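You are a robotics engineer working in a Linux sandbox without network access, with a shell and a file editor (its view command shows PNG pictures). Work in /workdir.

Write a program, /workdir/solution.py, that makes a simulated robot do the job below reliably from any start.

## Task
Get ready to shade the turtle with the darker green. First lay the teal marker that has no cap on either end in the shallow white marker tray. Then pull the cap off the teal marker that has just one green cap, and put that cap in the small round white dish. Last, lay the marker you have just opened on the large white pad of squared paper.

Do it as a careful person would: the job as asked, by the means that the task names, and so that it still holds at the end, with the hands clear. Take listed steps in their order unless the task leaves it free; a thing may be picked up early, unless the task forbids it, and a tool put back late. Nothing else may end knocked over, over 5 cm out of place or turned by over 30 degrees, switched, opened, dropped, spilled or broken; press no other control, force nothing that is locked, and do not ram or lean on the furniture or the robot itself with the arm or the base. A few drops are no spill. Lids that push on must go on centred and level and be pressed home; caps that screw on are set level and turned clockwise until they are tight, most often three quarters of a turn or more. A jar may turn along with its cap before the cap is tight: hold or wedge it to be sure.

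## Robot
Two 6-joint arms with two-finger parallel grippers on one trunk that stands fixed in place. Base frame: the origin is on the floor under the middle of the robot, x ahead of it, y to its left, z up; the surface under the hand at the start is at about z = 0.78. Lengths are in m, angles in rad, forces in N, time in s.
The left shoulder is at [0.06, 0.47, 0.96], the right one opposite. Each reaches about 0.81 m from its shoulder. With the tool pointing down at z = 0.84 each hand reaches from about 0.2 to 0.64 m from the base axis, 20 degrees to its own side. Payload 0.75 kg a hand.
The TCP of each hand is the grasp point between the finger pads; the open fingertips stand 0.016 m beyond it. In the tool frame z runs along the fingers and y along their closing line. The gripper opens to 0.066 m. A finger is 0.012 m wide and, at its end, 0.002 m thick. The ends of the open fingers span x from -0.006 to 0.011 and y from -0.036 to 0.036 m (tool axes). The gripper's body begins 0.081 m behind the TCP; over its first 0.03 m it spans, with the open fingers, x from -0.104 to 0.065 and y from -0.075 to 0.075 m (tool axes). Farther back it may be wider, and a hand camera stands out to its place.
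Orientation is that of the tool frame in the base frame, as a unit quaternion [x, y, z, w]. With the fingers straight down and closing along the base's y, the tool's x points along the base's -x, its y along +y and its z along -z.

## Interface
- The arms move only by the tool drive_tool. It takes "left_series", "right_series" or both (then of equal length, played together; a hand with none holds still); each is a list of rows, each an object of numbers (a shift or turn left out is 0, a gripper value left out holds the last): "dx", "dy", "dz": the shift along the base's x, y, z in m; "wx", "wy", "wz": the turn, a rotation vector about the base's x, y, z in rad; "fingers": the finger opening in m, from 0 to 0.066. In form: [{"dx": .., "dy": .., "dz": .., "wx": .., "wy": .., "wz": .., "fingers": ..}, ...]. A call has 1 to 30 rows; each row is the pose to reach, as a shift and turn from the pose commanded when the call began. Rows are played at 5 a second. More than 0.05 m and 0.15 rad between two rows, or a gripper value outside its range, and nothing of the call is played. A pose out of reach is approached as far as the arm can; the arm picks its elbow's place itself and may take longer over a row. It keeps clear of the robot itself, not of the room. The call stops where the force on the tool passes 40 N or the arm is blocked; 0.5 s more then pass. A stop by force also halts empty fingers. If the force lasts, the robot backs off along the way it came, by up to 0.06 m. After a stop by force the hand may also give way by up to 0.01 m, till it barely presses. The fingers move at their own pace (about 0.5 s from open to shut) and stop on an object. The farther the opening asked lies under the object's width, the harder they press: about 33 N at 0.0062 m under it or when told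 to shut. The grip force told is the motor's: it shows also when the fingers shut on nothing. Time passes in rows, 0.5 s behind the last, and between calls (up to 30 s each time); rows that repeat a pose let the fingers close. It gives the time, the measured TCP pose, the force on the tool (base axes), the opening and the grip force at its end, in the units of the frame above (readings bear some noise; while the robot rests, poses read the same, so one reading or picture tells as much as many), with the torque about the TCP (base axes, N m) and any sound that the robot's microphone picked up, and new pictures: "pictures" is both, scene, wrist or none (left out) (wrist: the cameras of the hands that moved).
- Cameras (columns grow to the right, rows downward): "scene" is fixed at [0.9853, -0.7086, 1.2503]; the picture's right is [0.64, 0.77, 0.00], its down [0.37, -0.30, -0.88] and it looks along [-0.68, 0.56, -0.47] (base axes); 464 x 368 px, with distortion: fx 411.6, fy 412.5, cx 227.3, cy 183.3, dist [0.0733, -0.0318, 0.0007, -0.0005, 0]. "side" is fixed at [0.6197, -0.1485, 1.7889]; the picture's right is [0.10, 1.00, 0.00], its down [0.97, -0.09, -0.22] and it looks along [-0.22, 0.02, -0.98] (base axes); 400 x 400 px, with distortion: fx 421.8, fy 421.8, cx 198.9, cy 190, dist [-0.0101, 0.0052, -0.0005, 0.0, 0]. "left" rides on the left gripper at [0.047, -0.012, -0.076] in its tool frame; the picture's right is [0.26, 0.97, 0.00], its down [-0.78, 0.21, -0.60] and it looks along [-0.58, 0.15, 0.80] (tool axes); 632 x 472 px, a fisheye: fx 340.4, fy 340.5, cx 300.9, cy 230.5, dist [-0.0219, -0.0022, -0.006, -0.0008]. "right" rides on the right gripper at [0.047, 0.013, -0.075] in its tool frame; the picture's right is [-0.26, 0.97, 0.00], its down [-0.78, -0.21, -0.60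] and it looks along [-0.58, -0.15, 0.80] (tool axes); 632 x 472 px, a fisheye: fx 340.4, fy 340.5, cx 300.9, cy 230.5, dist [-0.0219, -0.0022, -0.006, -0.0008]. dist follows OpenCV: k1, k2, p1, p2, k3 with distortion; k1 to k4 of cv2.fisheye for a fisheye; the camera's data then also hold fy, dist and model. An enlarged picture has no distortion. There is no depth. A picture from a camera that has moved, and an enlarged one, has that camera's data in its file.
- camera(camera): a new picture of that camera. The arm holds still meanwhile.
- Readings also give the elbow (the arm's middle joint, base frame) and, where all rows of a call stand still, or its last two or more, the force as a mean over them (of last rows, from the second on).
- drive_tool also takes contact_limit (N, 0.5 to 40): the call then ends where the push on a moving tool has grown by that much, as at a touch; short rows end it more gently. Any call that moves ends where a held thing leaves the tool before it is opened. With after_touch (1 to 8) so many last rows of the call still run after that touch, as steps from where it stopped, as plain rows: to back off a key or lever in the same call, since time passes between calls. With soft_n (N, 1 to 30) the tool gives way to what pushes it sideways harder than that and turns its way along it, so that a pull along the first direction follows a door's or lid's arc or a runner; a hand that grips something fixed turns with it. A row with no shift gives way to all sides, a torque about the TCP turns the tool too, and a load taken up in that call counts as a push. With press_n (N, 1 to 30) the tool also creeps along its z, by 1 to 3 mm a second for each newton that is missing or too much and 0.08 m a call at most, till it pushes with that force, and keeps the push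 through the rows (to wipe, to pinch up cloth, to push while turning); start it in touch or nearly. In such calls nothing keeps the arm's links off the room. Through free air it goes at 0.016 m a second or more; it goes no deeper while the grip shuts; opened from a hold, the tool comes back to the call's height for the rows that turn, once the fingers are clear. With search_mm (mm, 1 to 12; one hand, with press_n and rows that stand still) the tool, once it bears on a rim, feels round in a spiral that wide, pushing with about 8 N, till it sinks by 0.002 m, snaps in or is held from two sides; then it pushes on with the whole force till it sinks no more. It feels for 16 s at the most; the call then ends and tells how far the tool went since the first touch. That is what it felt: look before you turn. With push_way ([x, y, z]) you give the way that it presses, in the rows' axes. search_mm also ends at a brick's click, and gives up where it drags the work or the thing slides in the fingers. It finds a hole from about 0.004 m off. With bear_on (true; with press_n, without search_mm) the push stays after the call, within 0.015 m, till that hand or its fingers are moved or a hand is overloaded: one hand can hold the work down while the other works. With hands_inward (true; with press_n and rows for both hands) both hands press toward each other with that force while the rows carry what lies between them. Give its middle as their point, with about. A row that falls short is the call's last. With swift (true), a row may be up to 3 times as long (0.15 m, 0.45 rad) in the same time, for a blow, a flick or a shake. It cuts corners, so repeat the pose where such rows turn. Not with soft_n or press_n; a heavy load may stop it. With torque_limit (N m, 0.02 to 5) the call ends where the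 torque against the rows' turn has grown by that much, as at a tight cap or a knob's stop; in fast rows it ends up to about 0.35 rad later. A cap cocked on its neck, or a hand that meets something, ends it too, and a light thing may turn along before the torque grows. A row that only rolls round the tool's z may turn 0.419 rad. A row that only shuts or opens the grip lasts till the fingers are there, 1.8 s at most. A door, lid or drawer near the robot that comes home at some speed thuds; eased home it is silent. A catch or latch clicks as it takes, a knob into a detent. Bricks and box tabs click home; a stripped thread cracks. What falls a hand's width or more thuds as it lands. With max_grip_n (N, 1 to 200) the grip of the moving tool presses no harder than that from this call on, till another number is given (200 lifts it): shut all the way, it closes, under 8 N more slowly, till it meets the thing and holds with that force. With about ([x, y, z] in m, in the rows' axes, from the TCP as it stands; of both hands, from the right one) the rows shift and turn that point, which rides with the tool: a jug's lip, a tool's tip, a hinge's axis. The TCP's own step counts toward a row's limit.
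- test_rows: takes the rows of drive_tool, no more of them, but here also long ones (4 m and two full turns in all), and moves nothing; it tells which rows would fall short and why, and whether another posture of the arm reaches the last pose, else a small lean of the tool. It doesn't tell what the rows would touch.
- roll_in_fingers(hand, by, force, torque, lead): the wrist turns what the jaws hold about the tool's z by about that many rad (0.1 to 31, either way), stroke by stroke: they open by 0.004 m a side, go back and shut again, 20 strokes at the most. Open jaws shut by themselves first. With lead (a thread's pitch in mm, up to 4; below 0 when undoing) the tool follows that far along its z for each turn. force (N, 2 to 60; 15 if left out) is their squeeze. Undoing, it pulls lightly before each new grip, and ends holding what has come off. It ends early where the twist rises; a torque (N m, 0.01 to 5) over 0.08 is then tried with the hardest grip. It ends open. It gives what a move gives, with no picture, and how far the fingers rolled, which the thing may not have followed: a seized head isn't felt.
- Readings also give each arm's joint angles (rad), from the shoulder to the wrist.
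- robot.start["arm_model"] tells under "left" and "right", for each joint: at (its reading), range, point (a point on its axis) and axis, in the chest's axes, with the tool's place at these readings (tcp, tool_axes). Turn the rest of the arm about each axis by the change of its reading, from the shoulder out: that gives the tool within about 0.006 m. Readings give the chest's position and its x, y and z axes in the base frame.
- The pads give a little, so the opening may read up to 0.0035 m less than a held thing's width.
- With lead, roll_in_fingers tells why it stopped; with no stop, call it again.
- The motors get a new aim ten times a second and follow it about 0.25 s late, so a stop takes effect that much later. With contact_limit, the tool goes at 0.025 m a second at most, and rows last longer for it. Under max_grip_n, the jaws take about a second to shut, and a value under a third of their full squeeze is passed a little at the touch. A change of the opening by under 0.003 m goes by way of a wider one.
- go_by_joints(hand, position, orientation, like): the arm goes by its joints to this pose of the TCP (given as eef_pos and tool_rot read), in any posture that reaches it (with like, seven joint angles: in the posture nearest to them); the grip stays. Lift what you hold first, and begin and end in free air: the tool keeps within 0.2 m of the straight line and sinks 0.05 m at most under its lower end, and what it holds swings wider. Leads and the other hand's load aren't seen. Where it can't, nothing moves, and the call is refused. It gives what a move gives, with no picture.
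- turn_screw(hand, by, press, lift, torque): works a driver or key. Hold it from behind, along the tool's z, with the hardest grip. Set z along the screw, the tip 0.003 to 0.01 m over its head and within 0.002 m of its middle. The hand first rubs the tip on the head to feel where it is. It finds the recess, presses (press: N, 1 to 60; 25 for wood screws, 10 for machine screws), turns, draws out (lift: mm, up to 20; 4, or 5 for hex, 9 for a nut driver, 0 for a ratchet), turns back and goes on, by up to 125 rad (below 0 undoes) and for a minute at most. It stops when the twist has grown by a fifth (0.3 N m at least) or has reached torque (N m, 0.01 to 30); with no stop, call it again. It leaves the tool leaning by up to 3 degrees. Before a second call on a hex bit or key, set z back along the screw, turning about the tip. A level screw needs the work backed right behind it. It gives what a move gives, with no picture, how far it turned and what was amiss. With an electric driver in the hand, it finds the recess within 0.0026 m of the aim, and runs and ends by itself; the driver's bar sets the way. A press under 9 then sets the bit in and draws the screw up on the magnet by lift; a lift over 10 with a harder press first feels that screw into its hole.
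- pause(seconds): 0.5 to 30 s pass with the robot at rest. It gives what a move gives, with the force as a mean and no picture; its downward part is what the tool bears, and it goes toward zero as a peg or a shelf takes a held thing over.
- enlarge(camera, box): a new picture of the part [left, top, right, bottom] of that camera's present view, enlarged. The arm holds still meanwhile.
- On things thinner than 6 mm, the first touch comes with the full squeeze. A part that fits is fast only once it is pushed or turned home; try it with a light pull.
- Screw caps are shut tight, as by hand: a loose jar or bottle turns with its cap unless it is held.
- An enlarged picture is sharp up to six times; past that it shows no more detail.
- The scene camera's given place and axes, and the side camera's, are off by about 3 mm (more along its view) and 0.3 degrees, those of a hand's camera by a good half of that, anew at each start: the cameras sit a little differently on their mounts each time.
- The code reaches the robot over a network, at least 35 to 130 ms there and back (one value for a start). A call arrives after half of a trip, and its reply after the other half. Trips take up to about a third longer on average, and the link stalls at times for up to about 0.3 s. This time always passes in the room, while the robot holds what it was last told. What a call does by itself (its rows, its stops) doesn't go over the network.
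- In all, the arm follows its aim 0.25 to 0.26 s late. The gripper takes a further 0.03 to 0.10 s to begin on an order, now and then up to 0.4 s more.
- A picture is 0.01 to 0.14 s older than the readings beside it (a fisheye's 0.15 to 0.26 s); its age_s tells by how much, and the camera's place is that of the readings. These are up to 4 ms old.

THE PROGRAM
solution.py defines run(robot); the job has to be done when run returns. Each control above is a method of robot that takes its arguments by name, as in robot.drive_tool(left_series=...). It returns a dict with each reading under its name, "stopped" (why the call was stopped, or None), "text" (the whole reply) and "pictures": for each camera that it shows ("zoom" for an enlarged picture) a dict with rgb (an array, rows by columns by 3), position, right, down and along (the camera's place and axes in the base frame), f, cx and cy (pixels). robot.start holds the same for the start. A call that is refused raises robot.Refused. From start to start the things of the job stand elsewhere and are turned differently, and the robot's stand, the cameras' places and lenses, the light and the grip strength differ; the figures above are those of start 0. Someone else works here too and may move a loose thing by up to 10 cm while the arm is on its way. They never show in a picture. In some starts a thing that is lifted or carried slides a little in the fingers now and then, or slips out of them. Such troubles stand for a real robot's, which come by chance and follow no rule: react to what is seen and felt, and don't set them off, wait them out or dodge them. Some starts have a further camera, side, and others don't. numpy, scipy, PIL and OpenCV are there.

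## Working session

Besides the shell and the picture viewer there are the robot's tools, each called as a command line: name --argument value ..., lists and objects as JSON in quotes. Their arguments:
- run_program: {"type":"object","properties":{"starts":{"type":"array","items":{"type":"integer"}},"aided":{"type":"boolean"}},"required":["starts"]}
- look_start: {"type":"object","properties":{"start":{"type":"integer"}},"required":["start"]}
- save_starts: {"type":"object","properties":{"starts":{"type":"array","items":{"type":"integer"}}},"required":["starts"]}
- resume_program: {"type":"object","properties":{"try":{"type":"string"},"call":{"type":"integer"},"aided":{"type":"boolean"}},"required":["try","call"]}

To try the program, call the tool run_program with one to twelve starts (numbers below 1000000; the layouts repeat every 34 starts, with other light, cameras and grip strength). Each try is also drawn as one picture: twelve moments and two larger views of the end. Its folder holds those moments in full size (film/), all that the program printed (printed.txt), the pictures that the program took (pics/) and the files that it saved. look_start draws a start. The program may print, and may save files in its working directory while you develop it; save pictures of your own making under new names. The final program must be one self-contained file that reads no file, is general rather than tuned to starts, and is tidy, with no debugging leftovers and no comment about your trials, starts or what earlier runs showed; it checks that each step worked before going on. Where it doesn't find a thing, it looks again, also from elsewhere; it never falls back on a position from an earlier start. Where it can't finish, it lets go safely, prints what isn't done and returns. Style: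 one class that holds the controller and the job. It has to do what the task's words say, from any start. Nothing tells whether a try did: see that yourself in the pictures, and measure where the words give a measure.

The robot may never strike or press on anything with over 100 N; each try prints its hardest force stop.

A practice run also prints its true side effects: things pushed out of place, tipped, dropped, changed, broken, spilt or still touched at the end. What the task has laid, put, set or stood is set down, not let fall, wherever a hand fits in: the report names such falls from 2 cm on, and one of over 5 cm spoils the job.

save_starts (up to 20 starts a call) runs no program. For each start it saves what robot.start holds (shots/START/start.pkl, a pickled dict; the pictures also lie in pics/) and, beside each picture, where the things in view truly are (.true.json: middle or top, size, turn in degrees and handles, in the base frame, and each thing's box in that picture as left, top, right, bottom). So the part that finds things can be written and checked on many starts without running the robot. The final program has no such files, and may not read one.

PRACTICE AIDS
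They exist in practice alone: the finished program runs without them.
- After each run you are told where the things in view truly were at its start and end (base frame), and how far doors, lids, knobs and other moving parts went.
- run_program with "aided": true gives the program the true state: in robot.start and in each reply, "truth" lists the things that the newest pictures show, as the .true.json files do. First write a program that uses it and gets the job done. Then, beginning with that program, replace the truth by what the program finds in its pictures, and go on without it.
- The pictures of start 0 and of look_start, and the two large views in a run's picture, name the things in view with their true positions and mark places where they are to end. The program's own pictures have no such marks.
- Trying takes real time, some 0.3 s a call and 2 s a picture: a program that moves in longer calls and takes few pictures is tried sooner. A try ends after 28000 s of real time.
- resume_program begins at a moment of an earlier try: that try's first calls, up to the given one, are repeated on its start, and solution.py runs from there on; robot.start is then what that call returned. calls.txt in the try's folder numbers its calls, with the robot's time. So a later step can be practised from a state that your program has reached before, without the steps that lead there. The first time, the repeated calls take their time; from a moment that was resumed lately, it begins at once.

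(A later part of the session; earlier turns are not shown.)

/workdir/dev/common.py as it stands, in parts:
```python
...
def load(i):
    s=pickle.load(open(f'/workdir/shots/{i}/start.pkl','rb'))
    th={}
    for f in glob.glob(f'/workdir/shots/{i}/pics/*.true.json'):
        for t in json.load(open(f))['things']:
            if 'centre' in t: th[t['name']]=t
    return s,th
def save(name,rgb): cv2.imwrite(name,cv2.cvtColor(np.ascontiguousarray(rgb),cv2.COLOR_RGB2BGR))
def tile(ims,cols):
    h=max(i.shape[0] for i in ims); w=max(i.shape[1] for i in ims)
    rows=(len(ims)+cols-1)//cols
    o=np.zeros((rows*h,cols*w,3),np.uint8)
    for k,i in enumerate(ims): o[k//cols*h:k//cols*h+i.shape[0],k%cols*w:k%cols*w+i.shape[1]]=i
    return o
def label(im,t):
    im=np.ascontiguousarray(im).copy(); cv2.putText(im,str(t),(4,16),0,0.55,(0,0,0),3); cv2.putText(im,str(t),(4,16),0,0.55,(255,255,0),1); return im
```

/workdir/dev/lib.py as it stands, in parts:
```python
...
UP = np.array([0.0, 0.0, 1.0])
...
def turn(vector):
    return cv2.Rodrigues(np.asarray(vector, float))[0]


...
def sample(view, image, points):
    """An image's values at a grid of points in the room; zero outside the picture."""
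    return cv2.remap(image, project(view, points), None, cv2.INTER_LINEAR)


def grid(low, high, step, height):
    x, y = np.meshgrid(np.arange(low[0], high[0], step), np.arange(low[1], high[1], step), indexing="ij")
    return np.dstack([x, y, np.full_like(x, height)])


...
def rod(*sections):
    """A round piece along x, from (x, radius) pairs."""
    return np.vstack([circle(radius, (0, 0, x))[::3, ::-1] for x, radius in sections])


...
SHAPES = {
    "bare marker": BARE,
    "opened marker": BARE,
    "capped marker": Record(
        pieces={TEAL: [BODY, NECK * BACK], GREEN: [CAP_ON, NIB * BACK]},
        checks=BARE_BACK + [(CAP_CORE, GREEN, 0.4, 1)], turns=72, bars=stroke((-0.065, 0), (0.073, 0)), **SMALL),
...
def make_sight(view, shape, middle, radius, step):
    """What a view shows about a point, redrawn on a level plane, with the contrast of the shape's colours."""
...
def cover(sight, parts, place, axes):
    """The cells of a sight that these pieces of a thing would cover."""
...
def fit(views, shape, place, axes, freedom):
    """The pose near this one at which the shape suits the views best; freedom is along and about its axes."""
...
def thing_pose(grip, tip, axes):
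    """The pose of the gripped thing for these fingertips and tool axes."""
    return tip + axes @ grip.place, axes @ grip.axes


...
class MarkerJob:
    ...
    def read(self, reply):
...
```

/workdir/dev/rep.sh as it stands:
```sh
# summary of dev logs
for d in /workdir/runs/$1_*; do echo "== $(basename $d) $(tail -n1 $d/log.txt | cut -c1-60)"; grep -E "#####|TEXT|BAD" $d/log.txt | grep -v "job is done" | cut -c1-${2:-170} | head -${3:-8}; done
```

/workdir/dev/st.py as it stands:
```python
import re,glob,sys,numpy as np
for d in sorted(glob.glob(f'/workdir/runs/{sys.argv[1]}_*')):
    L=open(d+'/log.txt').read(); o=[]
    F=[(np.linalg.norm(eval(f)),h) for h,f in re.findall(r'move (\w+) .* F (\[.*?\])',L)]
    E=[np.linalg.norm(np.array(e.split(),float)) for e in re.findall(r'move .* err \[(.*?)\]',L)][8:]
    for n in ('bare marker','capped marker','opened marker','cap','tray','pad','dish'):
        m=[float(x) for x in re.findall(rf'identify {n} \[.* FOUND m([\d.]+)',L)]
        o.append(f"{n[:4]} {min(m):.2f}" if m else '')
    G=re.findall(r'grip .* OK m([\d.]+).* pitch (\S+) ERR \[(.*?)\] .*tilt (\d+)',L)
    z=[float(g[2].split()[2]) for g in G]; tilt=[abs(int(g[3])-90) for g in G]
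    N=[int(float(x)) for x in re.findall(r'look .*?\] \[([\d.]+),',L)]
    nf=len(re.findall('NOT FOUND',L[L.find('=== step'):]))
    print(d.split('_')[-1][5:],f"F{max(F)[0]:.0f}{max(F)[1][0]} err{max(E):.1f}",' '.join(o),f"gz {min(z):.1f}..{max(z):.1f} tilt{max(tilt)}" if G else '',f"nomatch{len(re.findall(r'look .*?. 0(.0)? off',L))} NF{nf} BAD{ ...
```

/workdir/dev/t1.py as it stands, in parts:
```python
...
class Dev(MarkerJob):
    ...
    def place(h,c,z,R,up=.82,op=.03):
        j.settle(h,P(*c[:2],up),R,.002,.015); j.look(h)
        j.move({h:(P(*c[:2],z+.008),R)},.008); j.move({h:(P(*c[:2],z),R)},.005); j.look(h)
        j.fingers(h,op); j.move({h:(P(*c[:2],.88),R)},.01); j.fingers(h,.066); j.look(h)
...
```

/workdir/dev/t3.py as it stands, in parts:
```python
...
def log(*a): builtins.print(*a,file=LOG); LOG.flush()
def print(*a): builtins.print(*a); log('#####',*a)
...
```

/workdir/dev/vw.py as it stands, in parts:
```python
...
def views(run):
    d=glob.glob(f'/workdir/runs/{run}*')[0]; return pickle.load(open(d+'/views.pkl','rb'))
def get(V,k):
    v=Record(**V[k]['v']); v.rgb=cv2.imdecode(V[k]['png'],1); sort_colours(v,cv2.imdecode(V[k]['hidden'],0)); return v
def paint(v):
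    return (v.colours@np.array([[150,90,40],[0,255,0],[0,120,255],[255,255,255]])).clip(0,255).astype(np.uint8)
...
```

```bash
cd /workdir/dev && python3 st.py 012; sh rep.sh 012; grep -n "=== step" ../runs/012_start22/log.txt; awk '/=== step \(.right., .opened marker/{f=1} f' ../runs/012_start22/log.txt | cut -c1-190 | head -110
```

```text
18 F27r err5.5 bare 0.53 capp 0.78 open 0.58 cap 0.71 tray 0.79 pad 0.85 dish 0.94 gz -3.1..3.4 tilt6 nomatch2 NF0 BAD0 real 632.
19 F26r err5.6 bare 0.50 capp 0.57 open 0.52 cap 0.71 tray 0.83 pad 0.82 dish 0.93 gz -2.7..1.8 tilt2 nomatch1 NF0 BAD0 real 628.
20 F25r err5.8 bare 0.50 capp 0.75 open 0.53 cap 0.70 tray 0.73 pad 0.80 dish 0.95 gz -2.0..0.9 tilt3 nomatch0 NF0 BAD0 real 620.
21 F25r err3.0 bare 0.52 capp 0.77 open 0.56 cap 0.69 tray 0.84 pad 0.85 dish 0.93 gz -2.2..0.7 tilt2 nomatch0 NF0 BAD0 real 648.
22 F26l err6.0 bare 0.52 capp 0.76 open 0.31 cap 0.73 tray 0.81 pad 0.65 dish 0.94 gz -4.3..0.9 tilt3 nomatch1 NF5 BAD0 real 1173
23 F27r err5.5 bare 0.50 capp 0.77 open 0.53 cap 0.70 tray 0.76 pad 0.83 dish 0.95 gz -3.2..-0.1 tilt2 nomatch0 NF0 BAD0 real 606.
24 F29l err3.9 bare 0.53 capp 0.83 open 0.54 cap 0.71 tray 0.78 pad 0.84 dish 0.94 gz -2.8..2.4 tilt2 nomatch2 NF0 BAD0 real 603.
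25 F26r err3.0 bare 0.52 capp 0.82 open 0.54 cap 0.70 tray 0.72 pad 0.66 dish 0.93 gz -2.8..1.8 tilt2 nomatch1 NF0 BAD0 real 644.
== 012_start18 real 632.3051753044128 cpu 139.4965584
== 012_start19 real 628.5605762004852 cpu 140.909473084
== 012_start20 real 620.3288938999176 cpu 132.47465555
== 012_start21 real 648.3776679039001 cpu 144.846504367
== 012_start22 real 1173.0603108406067 cpu 290.788521249
##### Setback: the right hand can't settle on the opened marker.
##### Setback: the right hand can't settle on the opened marker.
##### Giving up: too many setbacks.
##### Not done: lay the opened marker on the pad.
== 012_start23 real 606.9675848484039 cpu 133.425004783
== 012_start24 real 603.3171453475952 cpu 130.869104987
== 012_start25 real 644.18621134758 cpu 141.807763995
38:=== step ('right', 'bare marker', 'tray')
84:=== step None
131:=== step ('left', 'cap', 'dish')
153:=== step ('right', 'opened marker', 'pad')
=== step ('right', 'opened marker', 'pad')
   move right [ 531.7 -293.8  826.3] yaw 105 err [2.5 0.8 2.8] 0.6 F [-18.3, -1.8, 2.5] op 0.0122 t 249.0
look 37 right call 124 [ 534.6 -293.2  829.2] [78.0, 0.18, 0.29] off [ 0.3  0.3 -0.5 -1.9  0.3 -1.6] loc [ 0.1 -0.1 -0.1]
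  grip right opened marker [37] OK m0.55 s0.58 shift [ 1.5 -0.  -2.4] rot [0.  0.1 0.6] pitch 1.2 ERR [ 2.7 -5.  -1.7] true yaw 16.0 tilt 89
      cand [ 568.3 -304.3  784. ] 168 m0.77 s0.98 likely checked
  identify pad [37, 38] 0.14 3.1s FOUND m0.77 s0.98 ERR [ 3.3 -4.3  2. ] true yaw 169.0 tilt 0
   move right [ 533.4 -294.3  800.9] yaw 104 err [-1.1 -0.4 -0.7] 0.6 F [2.1, -0.5, 4.5] op 0.0122 t 255.7
   move right [ 533.4 -294.3  792.9] yaw 104 err [-1.2  0.5 -1. ] 0.6 F [-15.6, -4.1, 4.2] op 0.0122 t 257.3
look 39 right call 129 [ 532.4 -293.7  791.9] [42.0, 0.2, 0.24] off [ 0.3  0.3 -0.5 -2.   0.3 -1.6] loc [ 0.2 -0.1 -0.1]
  grip right opened marker [39] OK m0.53 s0.59 shift [ 0.7 -0.4 -1.3] rot [-0.   0.9  0.9] pitch -0.5 ERR [ 3.3 -5.1 -1.4] true yaw 15.0 tilt 90
      cand [ 568.3 -304.   784. ] 168 m0.80 s0.94 likely checked
  identify pad [39, 40] 0.14 7.6s FOUND m0.80 s0.94 ERR [ 3.3 -4.   2. ] true yaw 169.0 tilt 0
   TRUTH-MOVED dark green marker [0.524, -0.267, 0.795] 15.0 -> [0.525, -0.266, 0.79] 15.0
   fingers right 0.026 0.0261 0.1
   move right [ 534.7 -293.   870. ] yaw 104 err [ 0.8  0.9 -2.8] 0.2 F [0.0, -0.2, -9.3] op 0.0261 t 266.5
   move right [ 531.  -286.1  887.5] yaw 105 err [ 0.6 -1.1  0.8] 0.4 F [1.2, 0.7, -8.3] op 0.0261 t 269.6
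   fingers right 0.066 0.066 0.0
look 41 right call 136 [ 531.8 -287.3  889.7] [224.0, 0.23, 0.5] off [ 0.3  0.3 -0.5 -2.   0.3 -1.6] loc [ 0.1 -0.2 -0.2]
      cand [ 531.2 -283.8  790.5] 104 m0.56 s0.99 no checked
      cand [ 542.6 -328.4  790.5] 104 m0.27 s1.00 no checked
      cand [ 523.7 -252.5  790.5] 104 m0.33 s1.00 likely checked
  identify opened marker [41] 0.14 1.8s FOUND m0.33 s1.00 ERR [-4.7 27.6  0.5] true yaw 15.0 tilt 90
look 42 right call 138 [ 532.4 -286.8  891.7] [227.0, 0.32, 0.83] off [ 0.3  0.3 -0.5 -2.   0.3 -1.6] loc [ 0.4 -0.2  0.1]
      cand [ 568.5 -304.6  784. ] 169 m0.83 s0.99 likely checked
  identify pad [42, 43] 0.14 9.0s FOUND m0.83 s0.99 ERR [ 3.5 -4.6  2. ] true yaw 169.0 tilt 0
   fingers right 0.034 0.034 0.1
   move right [ 523.7 -252.5  870. ] yaw 104 err [-1.  -0.5  2.6] 0.4 F [1.1, -1.0, 5.3] op 0.034 t 284.6
   move right [ 523.7 -252.5  865.5] yaw 104 err [2.6 1.2 0.7] 0.3 F [-16.9, -6.0, 0.1] op 0.034 t 286.2
   move right [ 523.7 -252.5  857.5] yaw 104 err [-2.3 -0.8 -1.9] 0.2 F [4.7, 0.9, 3.6] op 0.034 t 288.0
look 44 right call 145 [ 521.1 -253.1  855.3] [158.0, 0.3, 0.34] off [ 0.3  0.3 -0.5 -2.   0.3 -1.5] loc [ 0.3 -0.1  0.1]
      cand [ 531.3 -284.4  790.5] 104 m0.55 s0.98 likely checked
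  identify opened marker [44] 0.14 2.3s FOUND m0.55 s0.98 ERR [ 2.8 -4.4  0.5] true yaw 15.0 tilt 90
   move right [ 521.1 -253.1  870. ] yaw 104 err [ 0.3  0.7 -1.4] 0.2 F [1.4, 1.0, -8.6] op 0.034 t 294.0
   move right [ 531.3 -284.4  870. ] yaw 104 err [ 1.  -1.5  3.1] 0.4 F [-14.7, -1.7, -0.2] op 0.034 t 295.8
   move right [ 531.3 -284.4  865.5] yaw 104 err [-1.6  0.3 -1.8] 0.4 F [0.2, 0.0, 4.5] op 0.034 t 297.4
   move right [ 531.3 -284.4  857.5] yaw 104 err [0.1 0.6 1. ] 0.2 F [2.0, 0.9, 5.9] op 0.034 t 298.9
look 45 right call 151 [ 531.3 -284.1  858.1] [109.0, 0.31, 0.37] off [ 0.3  0.3 -0.5 -2.   0.3 -1.5] loc [ 0.2 -0.3 -0. ]
      cand [ 531.7 -285.6  790.5] 104 m0.56 s0.99 no checked
      cand [ 540.9 -324.7  790.5] 103 m0.28 s0.99 no checked
      cand [ 522.7 -250.8  790.5] 105 m0.33 s0.95 likely checked
  identify opened marker [45] 0.14 4.1s FOUND m0.33 s0.95 ERR [-6.1 29.2  0.5] true yaw 15.0 tilt 90
   move right [ 531.3 -284.1  870. ] yaw 104 err [ 0.3 -0.5 -3.7] 0.3 F [1.9, 0.9, -7.7] op 0.034 t 305.3
   move right [ 522.7 -250.8  870. ] yaw 105 err [-0.1  0.4  1.4] 0.2 F [0.5, -0.7, -5.2] op 0.034 t 307.1
   move right [ 522.7 -250.8  865.5] yaw 105 err [-0.3  0.7  2.1] 0.5 F [1.4, 0.7, 5.3] op 0.034 t 308.7
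   move right [ 522.7 -250.8  857.5] yaw 105 err [ 0.9 -1.  -0.9] 0.1 F [2.7, 1.7, 4.5] op 0.034 t 310.5
look 46 right call 157 [ 523.2 -251.9  856.4] [164.0, 0.3, 0.17] off [ 0.3  0.4 -0.5 -2.   0.3 -1.5] loc [-0.  -0.2  0. ]
      cand [ 531.4 -284.   790.5] 104 m0.55 s0.99 likely checked
  identify opened marker [46] 0.14 1.8s FOUND m0.55 s0.99 ERR [ 2.8 -3.9  0.5] true yaw 15.0 tilt 90
   move right [ 523.2 -251.9  870. ] yaw 105 err [ 0.6 -1.4 -1.4] 0.5 F [0.9, 0.7, -8.6] op 0.034 t 316.7
   move right [ 531.4 -284.   870. ] yaw 104 err [-2.5  1.9 -0.4] 0.4 F [20.3, 4.6, -3.8] op 0.034 t 318.5
   move right [ 531.4 -284.   865.5] yaw 104 err [ 2.2 -1.   4. ] 0.8 F [-15.6, -2.9, 1.3] op 0.034 t 320.1
   move right [ 531.4 -284.   857.5] yaw 104 err [-0.9  0.3 -0.5] 0.2 F [1.1, -0.8, 4.9] op 0.034 t 321.9
look 47 right call 163 [ 530.5 -283.6  856.5] [112.0, 0.28, 0.31] off [ 0.3  0.4 -0.5 -2.   0.3 -1.5] loc [ 0.1 -0.2 -0. ]
      cand [ 531.4 -284.   790.5] 104 m0.56 s0.99 no checked
      cand [ 543.  -330.8  790.5] 104 m0.27 s0.99 no checked
      cand [ 522.2 -250.5  790.5] 106 m0.33 s0.95 likely checked
  identify opened marker [47] 0.14 1.3s FOUND m0.33 s0.95 ERR [-6.9 29.4  0.5] true yaw 15.0 tilt 90
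   move right [ 530.5 -283.6  870. ] yaw 104 err [ 0.9  0.7 -3.3] 0.7 F [0.6, -0.3, -8.8] op 0.034 t 328.6
   move right [ 522.2 -250.5  870. ] yaw 106 err [0.8 0.2 0.2] 0.4 F [7.3, 1.7, -6.3] op 0.034 t 330.4
   move right [ 522.2 -250.5  865.5] yaw 106 err [-2.1  0.9  1.4] 0.4 F [5.2, 1.0, 5.1] op 0.034 t 331.9
   move right [ 522.2 -250.5  857.5] yaw 106 err [ 2.9 -1.2  3.7] 0.5 F [-9.3, -2.5, 3.0] op 0.034 t 333.7
look 48 right call 169 [ 525.1 -251.7  861.1] [157.0, 0.34, 0.13] off [ 0.3  0.4 -0.5 -2.   0.3 -1.5] loc [ 0.  -0.1 -0. ]
      cand [ 531.2 -283.6  790.5] 104 m0.54 s0.99 no checked
      cand [ 523.5 -255.6  790.5] 106 m0.35 s1.00 likely checked
  identify opened marker [48] 0.14 1.0s FOUND m0.35 s1.00 ERR [-5.5 24.4  0.5] true yaw 15.0 tilt 90
   move right [ 523.5 -255.6  823.5] yaw 106 err [-2.8 -1.  -3.3] 0.7 F [-2.1, -0.6, 4.7] op 0.034 t 339.6
   move right [ 523.5 -255.6  815.5] yaw 106 err [-0.5  0.9 -0.1] 0.3 F [-0.4, -1.3, 5.2] op 0.034 t 341.2
look 49 right call 173 [ 522.7 -254.4  815.2] [86.0, 0.13, 0.09] off [ 0.3  0.4 -0.5 -2.   0.3 -1.5] loc [-0.   0.2 -0. ]
      cand [ 531.1 -283.4  790.5] 104 m0.53 s0.97 likely checked
  identify opened marker [49] 0.14 0.8s FOUND m0.53 s0.97 ERR [ 2.6 -3.4  0.5] true yaw 15.0 tilt 90
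   move right [ 522.7 -254.4  870. ] yaw 105 err [ 0.8 -0.2 -2.9] 0.6 F [0.4, 0.3, -8.3] op 0.034 t 347.7
   move right [ 531.1 -283.4  870. ] yaw 104 err [-1.1  0.   0.2] 0.4 F [21.1, 4.1, -4.5] op 0.034 t 349.5
   move right [ 531.1 -283.4  865.5] yaw 104 err [ 1.2 -1.3  3.6] 0.5 F [2.3, -0.4, 5.4] op 0.034 t 351.1
   move right [ 531.1 -283.4  857.5] yaw 104 err [-0.4  1.1 -0. ] 0.4 F [3.8, 0.4, 5.7] op 0.034 t 352.9
look 50 right call 179 [ 530.7 -282.6  857.1] [110.0, 0.23, 0.15] off [ 0.3  0.4 -0.5 -2.   0.3 -1.5] loc [ 0.1 -0.1 -0.1]
      cand [ 531.4 -284.4  790.5] 104 m0.56 s0.99 no checked
      cand [ 542.9 -330.8  790.5] 104 m0.27 s0.99 no checked
      cand [ 521.5 -249.8  790.5] 107 m0.31 s0.96 likely checked
  identify opened marker [50] 0.14 0.9s FOUND m0.31 s0.96 ERR [-7.8 30.1  0.5] true yaw 15.0 tilt 90
   move right [ 530.7 -282.6  870. ] yaw 104 err [ 0.1  0.9 -3.5] 0.3 F [1.3, -0.3, -9.1] op 0.034 t 358.6
   move right [ 521.5 -249.8  870. ] yaw 107 err [ 0.7 -2.4  3. ] 0.2 F [-14.0, -5.2, 1.1] op 0.034 t 360.4
   move right [ 521.5 -249.8  865.5] yaw 107 err [-0.6  0.7 -0.9] 0.2 F [-8.0, -2.9, 3.2] op 0.034 t 361.9
   move right [ 521.5 -249.8  857.5] yaw 107 err [0.4 0.8 0.6] 0.2 F [2.3, 0.4, 5.3] op 0.034 t 363.5
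look 51 right call 185 [ 521.9 -249.   857.8] [165.0, 0.33, 0.16] off [ 0.3  0.4 -0.5 -2.   0.3 -1.5] loc [ 0.2 -0.1  0.1]
      cand [ 531.4 -283.7  790.5] 104 m0.53 s0.99 likely checked
  identify opened marker [51] 0.14 0.8s FOUND m0.53 s0.99 ERR [ 2.8 -3.6  0.5] true yaw 15.0 tilt 90
##### Setback: the right hand can't settle on the opened marker.
   move right [ 521.9 -249.   870. ] yaw 107 err [ 0.6 -0.5 -2.4] 0.2 F [3.9, 1.3, -8.3] op 0.034 t 370.4
   move right [ 531.4 -283.7  887.5] yaw 104 err [-0.1 -0.3 -0.4] 0.1 F [3.8, 2.0, -8.6] op 0.034 t 372.2
   fingers right 0.066 0.066 0.0
look 52 right call 190 [ 532. -284.  888.] [225.0, 0.28, 0.46] off [ 0.3  0.4 -0.5 -2.   0.3 -1.5] loc [ 0.2 -0.2 -0.3]
      cand [ 531.4 -283.7  790.5] 104 m0.56 s0.99 no checked
      cand [ 541.4 -324.4  790.5] 104 m0.28 s1.00 no checked
      cand [ 523.5 -252.1  790.5] 104 m0.33 s1.00 likely checked
  identify opened marker [52] 0.14 0.8s FOUND m0.33 s1.00 ERR [-5.  28.   0.5] true yaw 15.0 tilt 90
look 53 right call 192 [ 532.3 -284.2  889.8] [235.0, 0.26, 0.29] off [ 0.3  0.4 -0.5 -2.   0.3 -1.5] loc [ 0.2 -0.1 -0.1]
      cand [ 568.2 -304.6  784. ] 168 m0.83 s0.99 likely checked
  identify pad [53, 54] 0.14 2.9s FOUND m0.83 s0.99 ERR [ 3.2 -4.6  2. ] true yaw 169.0 tilt 0
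   fingers right 0.034 0.0338 0.1
   move right [ 523.5 -252.1  870. ] yaw 104 err [-1.3 -0.1  3.8] 0.2 F [-2.5, -0.9, 4.0] op 0.0338 t 387.9
   move right [ 523.5 -252.1  865.5] yaw 104 err [0.6 1.1 0.1] 0.1 F [0.6, 0.0, 4.7] op 0.0338 t 389.5
   move right [ 523.5 -252.1  857.5] yaw 104 err [-1.2  0.4 -1.2] 0.2 F [-1.4, 0.3, 4.1] op 0.0338 t 391.2
look 55 right call 199 [ 522.  -251.6  856.2] [161.0, 0.31, 0.19] off [ 0.3  0.4 -0.5 -2.   0.3 -1.5] loc [0.1 0.1 0.2]
      cand [ 531.1 -284.1  790.5] 104 m0.54 s0.99 likely checked
  identify opened marker [55] 0.14 0.7s FOUND m0.54 s0.99 ERR [ 2.6 -4.   0.5] true yaw 15.0 tilt 90
   move right [ 522.  -251.6  870. ] yaw 104 err [ 1.  -0.7 -2.1] 0.6 F [0.1, 0.3, -8.9] op 0.0338 t 397.0
   move right [ 531.1 -284.1  870. ] yaw 104 err [-2.3 -0.5  0. ] 0.3 F [-0.5, 0.3, -7.6] op 0.0338 t 398.8
   move right [ 531.1 -284.1  865.5] yaw 104 err [ 3.5 -0.2  4.6] 1.2 F [-15.0, -2.1, 1.7] op 0.0338 t 400.4
   move right [ 531.1 -284.1  857.5] yaw 104 err [-1.5  1.1 -1.3] 0.2 F [2.3, -1.0, 6.2] op 0.0338 t 402.2
look 56 right call 205 [ 529.4 -283.   855.5] [111.0, 0.33, 0.21] off [ 0.3  0.4 -0.5 -2.   0.3 -1.5] loc [ 0.  -0.1 -0.2]
```

View /workdir/runs/012_start22/film.png

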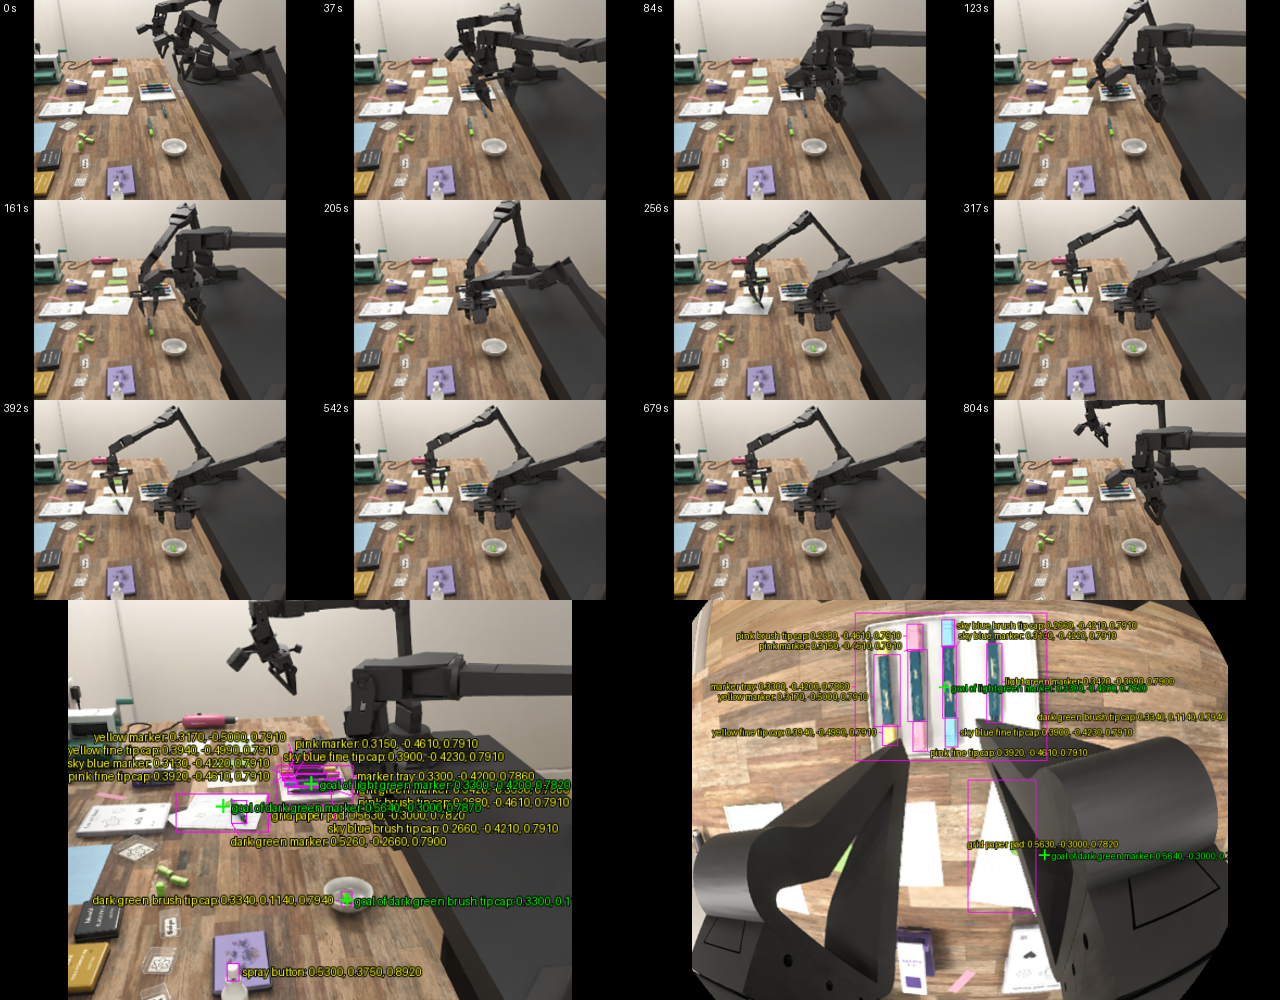

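```bash
cd /workdir/dev && cat vw.py && cat common.py | head -40 && cat cov.py | head -30
```

```text
import pickle,glob,sys
from common import *
from lib import *
np.set_printoptions(precision=1,suppress=True,linewidth=200)
def views(run):
    d=glob.glob(f'/workdir/runs/{run}*')[0]; return pickle.load(open(d+'/views.pkl','rb'))
def get(V,k):
    v=Record(**V[k]['v']); v.rgb=cv2.imdecode(V[k]['png'],1); sort_colours(v,cv2.imdecode(V[k]['hidden'],0)); return v
def paint(v):
    return (v.colours@np.array([[150,90,40],[0,255,0],[0,120,255],[255,255,255]])).clip(0,255).astype(np.uint8)
if __name__=='__main__':
    V=views(sys.argv[1]); ims=[]
    for k in map(int,sys.argv[2].split(',')):
        v=get(V,k)
        for im in (v.rgb,paint(v)): ims.append(label(cv2.resize(im,(474,354),interpolation=cv2.INTER_AREA),k))
    save('/tmp/a.png',tile(ims,4))
import pickle, json, glob, numpy as np, cv2
def load(i):
    s=pickle.load(open(f'/workdir/shots/{i}/start.pkl','rb'))
    th={}
    for f in glob.glob(f'/workdir/shots/{i}/pics/*.true.json'):
        for t in json.load(open(f))['things']:
            if 'centre' in t: th[t['name']]=t
    return s,th
def save(name,rgb): cv2.imwrite(name,cv2.cvtColor(np.ascontiguousarray(rgb),cv2.COLOR_RGB2BGR))
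def tile(ims,cols):
    h=max(i.shape[0] for i in ims); w=max(i.shape[1] for i in ims)
    rows=(len(ims)+cols-1)//cols
    o=np.zeros((rows*h,cols*w,3),np.uint8)
    for k,i in enumerate(ims): o[k//cols*h:k//cols*h+i.shape[0],k%cols*w:k%cols*w+i.shape[1]]=i
    return o
def label(im,t):
    im=np.ascontiguousarray(im).copy(); cv2.putText(im,str(t),(4,16),0,0.55,(0,0,0),3); cv2.putText(im,str(t),(4,16),0,0.55,(255,255,0),1); return im
from vw import *
import lib, itertools
s,th=load(0)
class R: start=s
J=MarkerJob(R)
def cam(hand,tip,axes):
    v=make_view(s['pictures'][hand]); a=J.arms[hand]
    p,A=a.rot.T@(v.place-a.place),a.rot.T@v.axes
    tcp=tip-axes@TIP; v.place,v.axes=tcp+axes@p,axes@A
    hid=cv2.dilate(silhouette(v,[tcp+q@axes.T for q in finger_parts(.066)]),np.ones((7,7)))
    r,c=np.indices(hid.shape); v.free=((hid==0)&(np.hypot(c-v.centre[0],r-v.centre[1])<1.03*v.focal[0])).astype(np.float32)
    return v
P=grid((.1,-.8),(.9,.6),.005,TABLE+.02)
def seen(v,rad):
    k=np.zeros((2*rad+1,)*2,np.float32); cv2.circle(k,(rad,rad),rad,1,-1)
    m=sample(v,v.free,P)*(np.linalg.norm(P-v.place,axis=2)<.5)
    return cv2.filter2D(m,-1,k/k.sum())
def show(L,name):
    ims=[]
    for hand in HANDS:
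        o=np.max([seen(cam(hand,*l),9) for l in L[hand]],axis=0)
        im=np.dstack([(o>.55)*120+(o>.9)*135]*3).astype(np.uint8); im=cv2.resize(im,None,fx=3,fy=3,interpolation=0)
        for i in range(34):
            for n,col in (('bead dish',(255,0,0)),('marker tray',(0,0,255)),('grid paper pad',(0,200,0)),('light green marker',(0,200,200)),('dark green marker',(200,0,200))):
                t=TH[i].get(n)
                if t: cv2.circle(im,(int((t['centre'][1]+.8)*600),int((t['centre'][0]-.1)*600)),3,col,-1)
        ims.append(im)
    save(name,tile(ims,2))
TH=[load(i)[1] for i in range(34)]
if __name__=='__main__':
```

```bash
cd /workdir/dev && cat > u1.py <<'E'
from vw import *
V=views('012_start22'); ims=[]
for k in (41,44,45,47):
    v=get(V,k); sh=SHAPES['opened marker']
    t=fit([v],sh,np.array([.5313,-.284,.7905]),turn(np.radians(104)*UP),[.01,.01,0,0,0,.1])
    S=[make_sight(v,sh,t.place,.035,sh.blur/10)]
    out=[]
    for part,c,lo,hi in sh.checks:
        s=np.sum([cv2.mean(x.colours,cover(x,[part],t.place,t.axes)) for x in S],axis=0); out.append(f'{c}:{s[c]/s.sum():.2f}')
    print(k,t.match,out)
    P=grid(t.place[:2]-.1,t.place[:2]+.1,.0005,t.place[2])
    a=sample(v,v.rgb,P); b=sample(v,paint(v),P); ims+= [label(a,k),b]
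save('/tmp/a.png',tile(ims,4))
E
python3 u1.py
```

```text
41 0.5536502 ['0:0.00', '1:0.09', '0:0.00', '1:0.47', '2:0.90']
44 0.55006886 ['0:0.00', '1:0.10', '0:0.00', '1:0.33', '2:0.91']
45 0.56279284 ['0:0.00', '1:0.06', '0:0.00', '1:0.41', '2:0.90']
47 0.5644873 ['0:0.00', '1:0.07', '0:0.00', '1:0.41', '2:0.90']
```

View /tmp/a.png

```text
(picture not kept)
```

```bash
cd /workdir/dev && cat > u2.py <<'E'
from vw import *
import re,glob
NK=rod((0.047,0.003),(0.057,0.0025))
rows={'bare':[], 'cap':[]}
for d in sorted(glob.glob('/workdir/runs/01[12]_*')):
    V=pickle.load(open(d+'/views.pkl','rb')); L=open(d+'/log.txt').read().split('\n')
    for i,l in enumerate(L):
        m=re.match(r'  identify (bare marker|capped marker|opened marker) \[(\d+)\] .*FOUND m([\d.]+)',l)
        if not m or 'NOT' in l: continue
        c=re.match(r'\s+cand \[(.*?)\] (\S+) m',L[i-1]); p=np.array(c[1].split(),float)/1000; A=turn(np.radians(float(c[2]))*UP)
        if float(m[3])<.4: continue
        v=get(V,int(m[2])); sh=SHAPES[m[1]]; S=make_sight(v,sh,p,.035,sh.blur/10)
        for side in (1,-1):
            s=np.array(cv2.mean(S.colours,cover(S,[NK*[side,1,1]],p,A)))
            if s.sum()>.2: rows['cap' if m[1]=='capped marker' and side==1 else 'bare'].append((*(s/s.sum()),d[-7:],int(m[2])))
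for k,r in rows.items():
    a=np.array([x[:4] for x in r]); print(k,len(a))
    for j,n in enumerate(('wood','green','teal','white')): print('  ',n,np.round(np.percentile(a[:,j],(0,1,5,50,95,99,100)),2).tolist())
E
time python3 u2.py
```

```text
bare 406
   wood [0.0, 0.0, 0.0, 0.0, 0.0, 0.0, 0.01]
   green [0.0, 0.0, 0.0, 0.0, 0.0, 0.0, 0.0]
   teal [0.29, 0.45, 0.62, 1.0, 1.0, 1.0, 1.0]
   white [0.0, 0.0, 0.0, 0.0, 0.38, 0.55, 0.71]
cap 80
   wood [0.0, 0.0, 0.0, 0.0, 0.0, 0.0, 0.0]
   green [0.31, 0.31, 0.33, 0.91, 1.0, 1.0, 1.0]
   teal [0.0, 0.0, 0.0, 0.0, 0.42, 0.59, 0.61]
   white [0.0, 0.0, 0.0, 0.0, 0.66, 0.68, 0.68]
real	0m24.293s
user	0m21.346s
sys	0m3.182s
```

```bash
cd /workdir/dev && cat > u3.py <<'E'
from vw import *
import re,glob
NK=rod((0.047,0.003),(0.057,0.0025))
rows={'bare':[], 'cap':[]}
for d in sorted(glob.glob('/workdir/runs/01[12]_*')):
    V=pickle.load(open(d+'/views.pkl','rb')); L=open(d+'/log.txt').read().split('\n')
    for i,l in enumerate(L):
        m=re.match(r'  grip (\w+) (bare marker|capped marker|opened marker) \[(.*?)\] OK',l)
        if not m: continue
        ids=eval('['+m[3]+']'); vs=[get(V,k) for k in ids]; g=V[ids[-1]]['grips'][m[1]]; sh=SHAPES[m[2]]
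        t=fit(vs,sh,*thing_pose(Record(**g['first']),*V[ids[-1]]['pose'][m[1]]),[0.012,0.003,0.004,0,0.08,0.03])
        S=[make_sight(v,sh,t.place,.035,sh.blur/10) for v in vs]
        for side in (1,-1):
            s=np.sum([cv2.mean(x.colours,cover(x,[NK*[side,1,1]],t.place,t.axes)) for x in S],axis=0)
            if s.sum()>.2: rows['cap' if m[2]=='capped marker' and side==1 else 'bare'].append((*(s/s.sum()),d[-11:],ids,side))
for k,r in rows.items():
    a=np.array([x[:4] for x in r]); print(k,len(a))
    for j,n in enumerate(('wood','green','teal','white')): print('  ',n,np.round(np.percentile(a[:,j],(0,1,5,50,95,99,100)),2).tolist())
print(sorted(rows['bare'],key=lambda r:r[2])[:4])
E
time python3 u3.py
```

```text
bare 290
   wood [0.0, 0.0, 0.0, 0.0, 0.0, 0.0, 0.0]
   green [0.0, 0.0, 0.0, 0.0, 0.0, 0.0, 0.0]
   teal [0.05, 0.07, 0.4, 1.0, 1.0, 1.0, 1.0]
   white [0.0, 0.0, 0.0, 0.0, 0.6, 0.93, 0.95]
cap 71
   wood [0.0, 0.0, 0.0, 0.0, 0.0, 0.0, 0.0]
   green [0.33, 0.34, 0.54, 0.86, 0.93, 0.96, 0.96]
   teal [0.04, 0.04, 0.07, 0.14, 0.45, 0.66, 0.66]
   white [0.0, 0.0, 0.0, 0.0, 0.0, 0.0, 0.0]
[(np.float64(0.0), np.float64(0.0), np.float64(0.050847237138628654), np.float64(0.9491527628613714), '012_start22', [106], -1), (np.float64(0.0), np.float64(0.0), np.float64(0.05444135823919203), np.float64(0.945558641760808), '012_start22', [78], -1), (np.float64(0.0), np.float64(0.0), np.float64(0.058312991437846316), np.float64(0.9416870085621537), '012_start22', [77], -1), (np.float64(0.0), np.float64(0.0), np.float64(0.06856657168862579), np.float64(0.9314334283113743), '012_start22', [104], -1)]
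real	0m40.665s
user	0m40.028s
sys	0m1.545s
```

```bash
cd /workdir/dev && cat >> u2.py <<'E'
ims=[]
low=sorted(rows['cap'],key=lambda r:r[1])[:6]; print([(np.round(r[:4],2).tolist(),r[4:]) for r in low])
for r in low:
    d=[x for x in glob.glob('/workdir/runs/01[12]_*') if x.endswith(r[4])][-1]; V=pickle.load(open(d+'/views.pkl','rb')); v=get(V,r[5])
    c=np.array(V[r[5]]['truth']['dark green marker']['centre']); P=grid(c[:2]-.06,c[:2]+.08,.0005,c[2])
    ims+=[label(sample(v,v.rgb,P),r[4:]),sample(v,paint(v),P)]
save('/tmp/a.png',tile(ims,6))
E
python3 u2.py | tail -1
```

```text
[([0.0, 0.31, 0.0, 0.68], ('start19', 5)), ([0.0, 0.31, 0.0, 0.68], ('_start8', 5)), ([0.0, 0.32, 0.0, 0.67], ('start22', 5)), ([0.0, 0.33, 0.01, 0.66], ('_start5', 5)), ([0.0, 0.33, 0.01, 0.66], ('start13', 5)), ([0.0, 0.36, 0.0, 0.64], ('start21', 5))]
```

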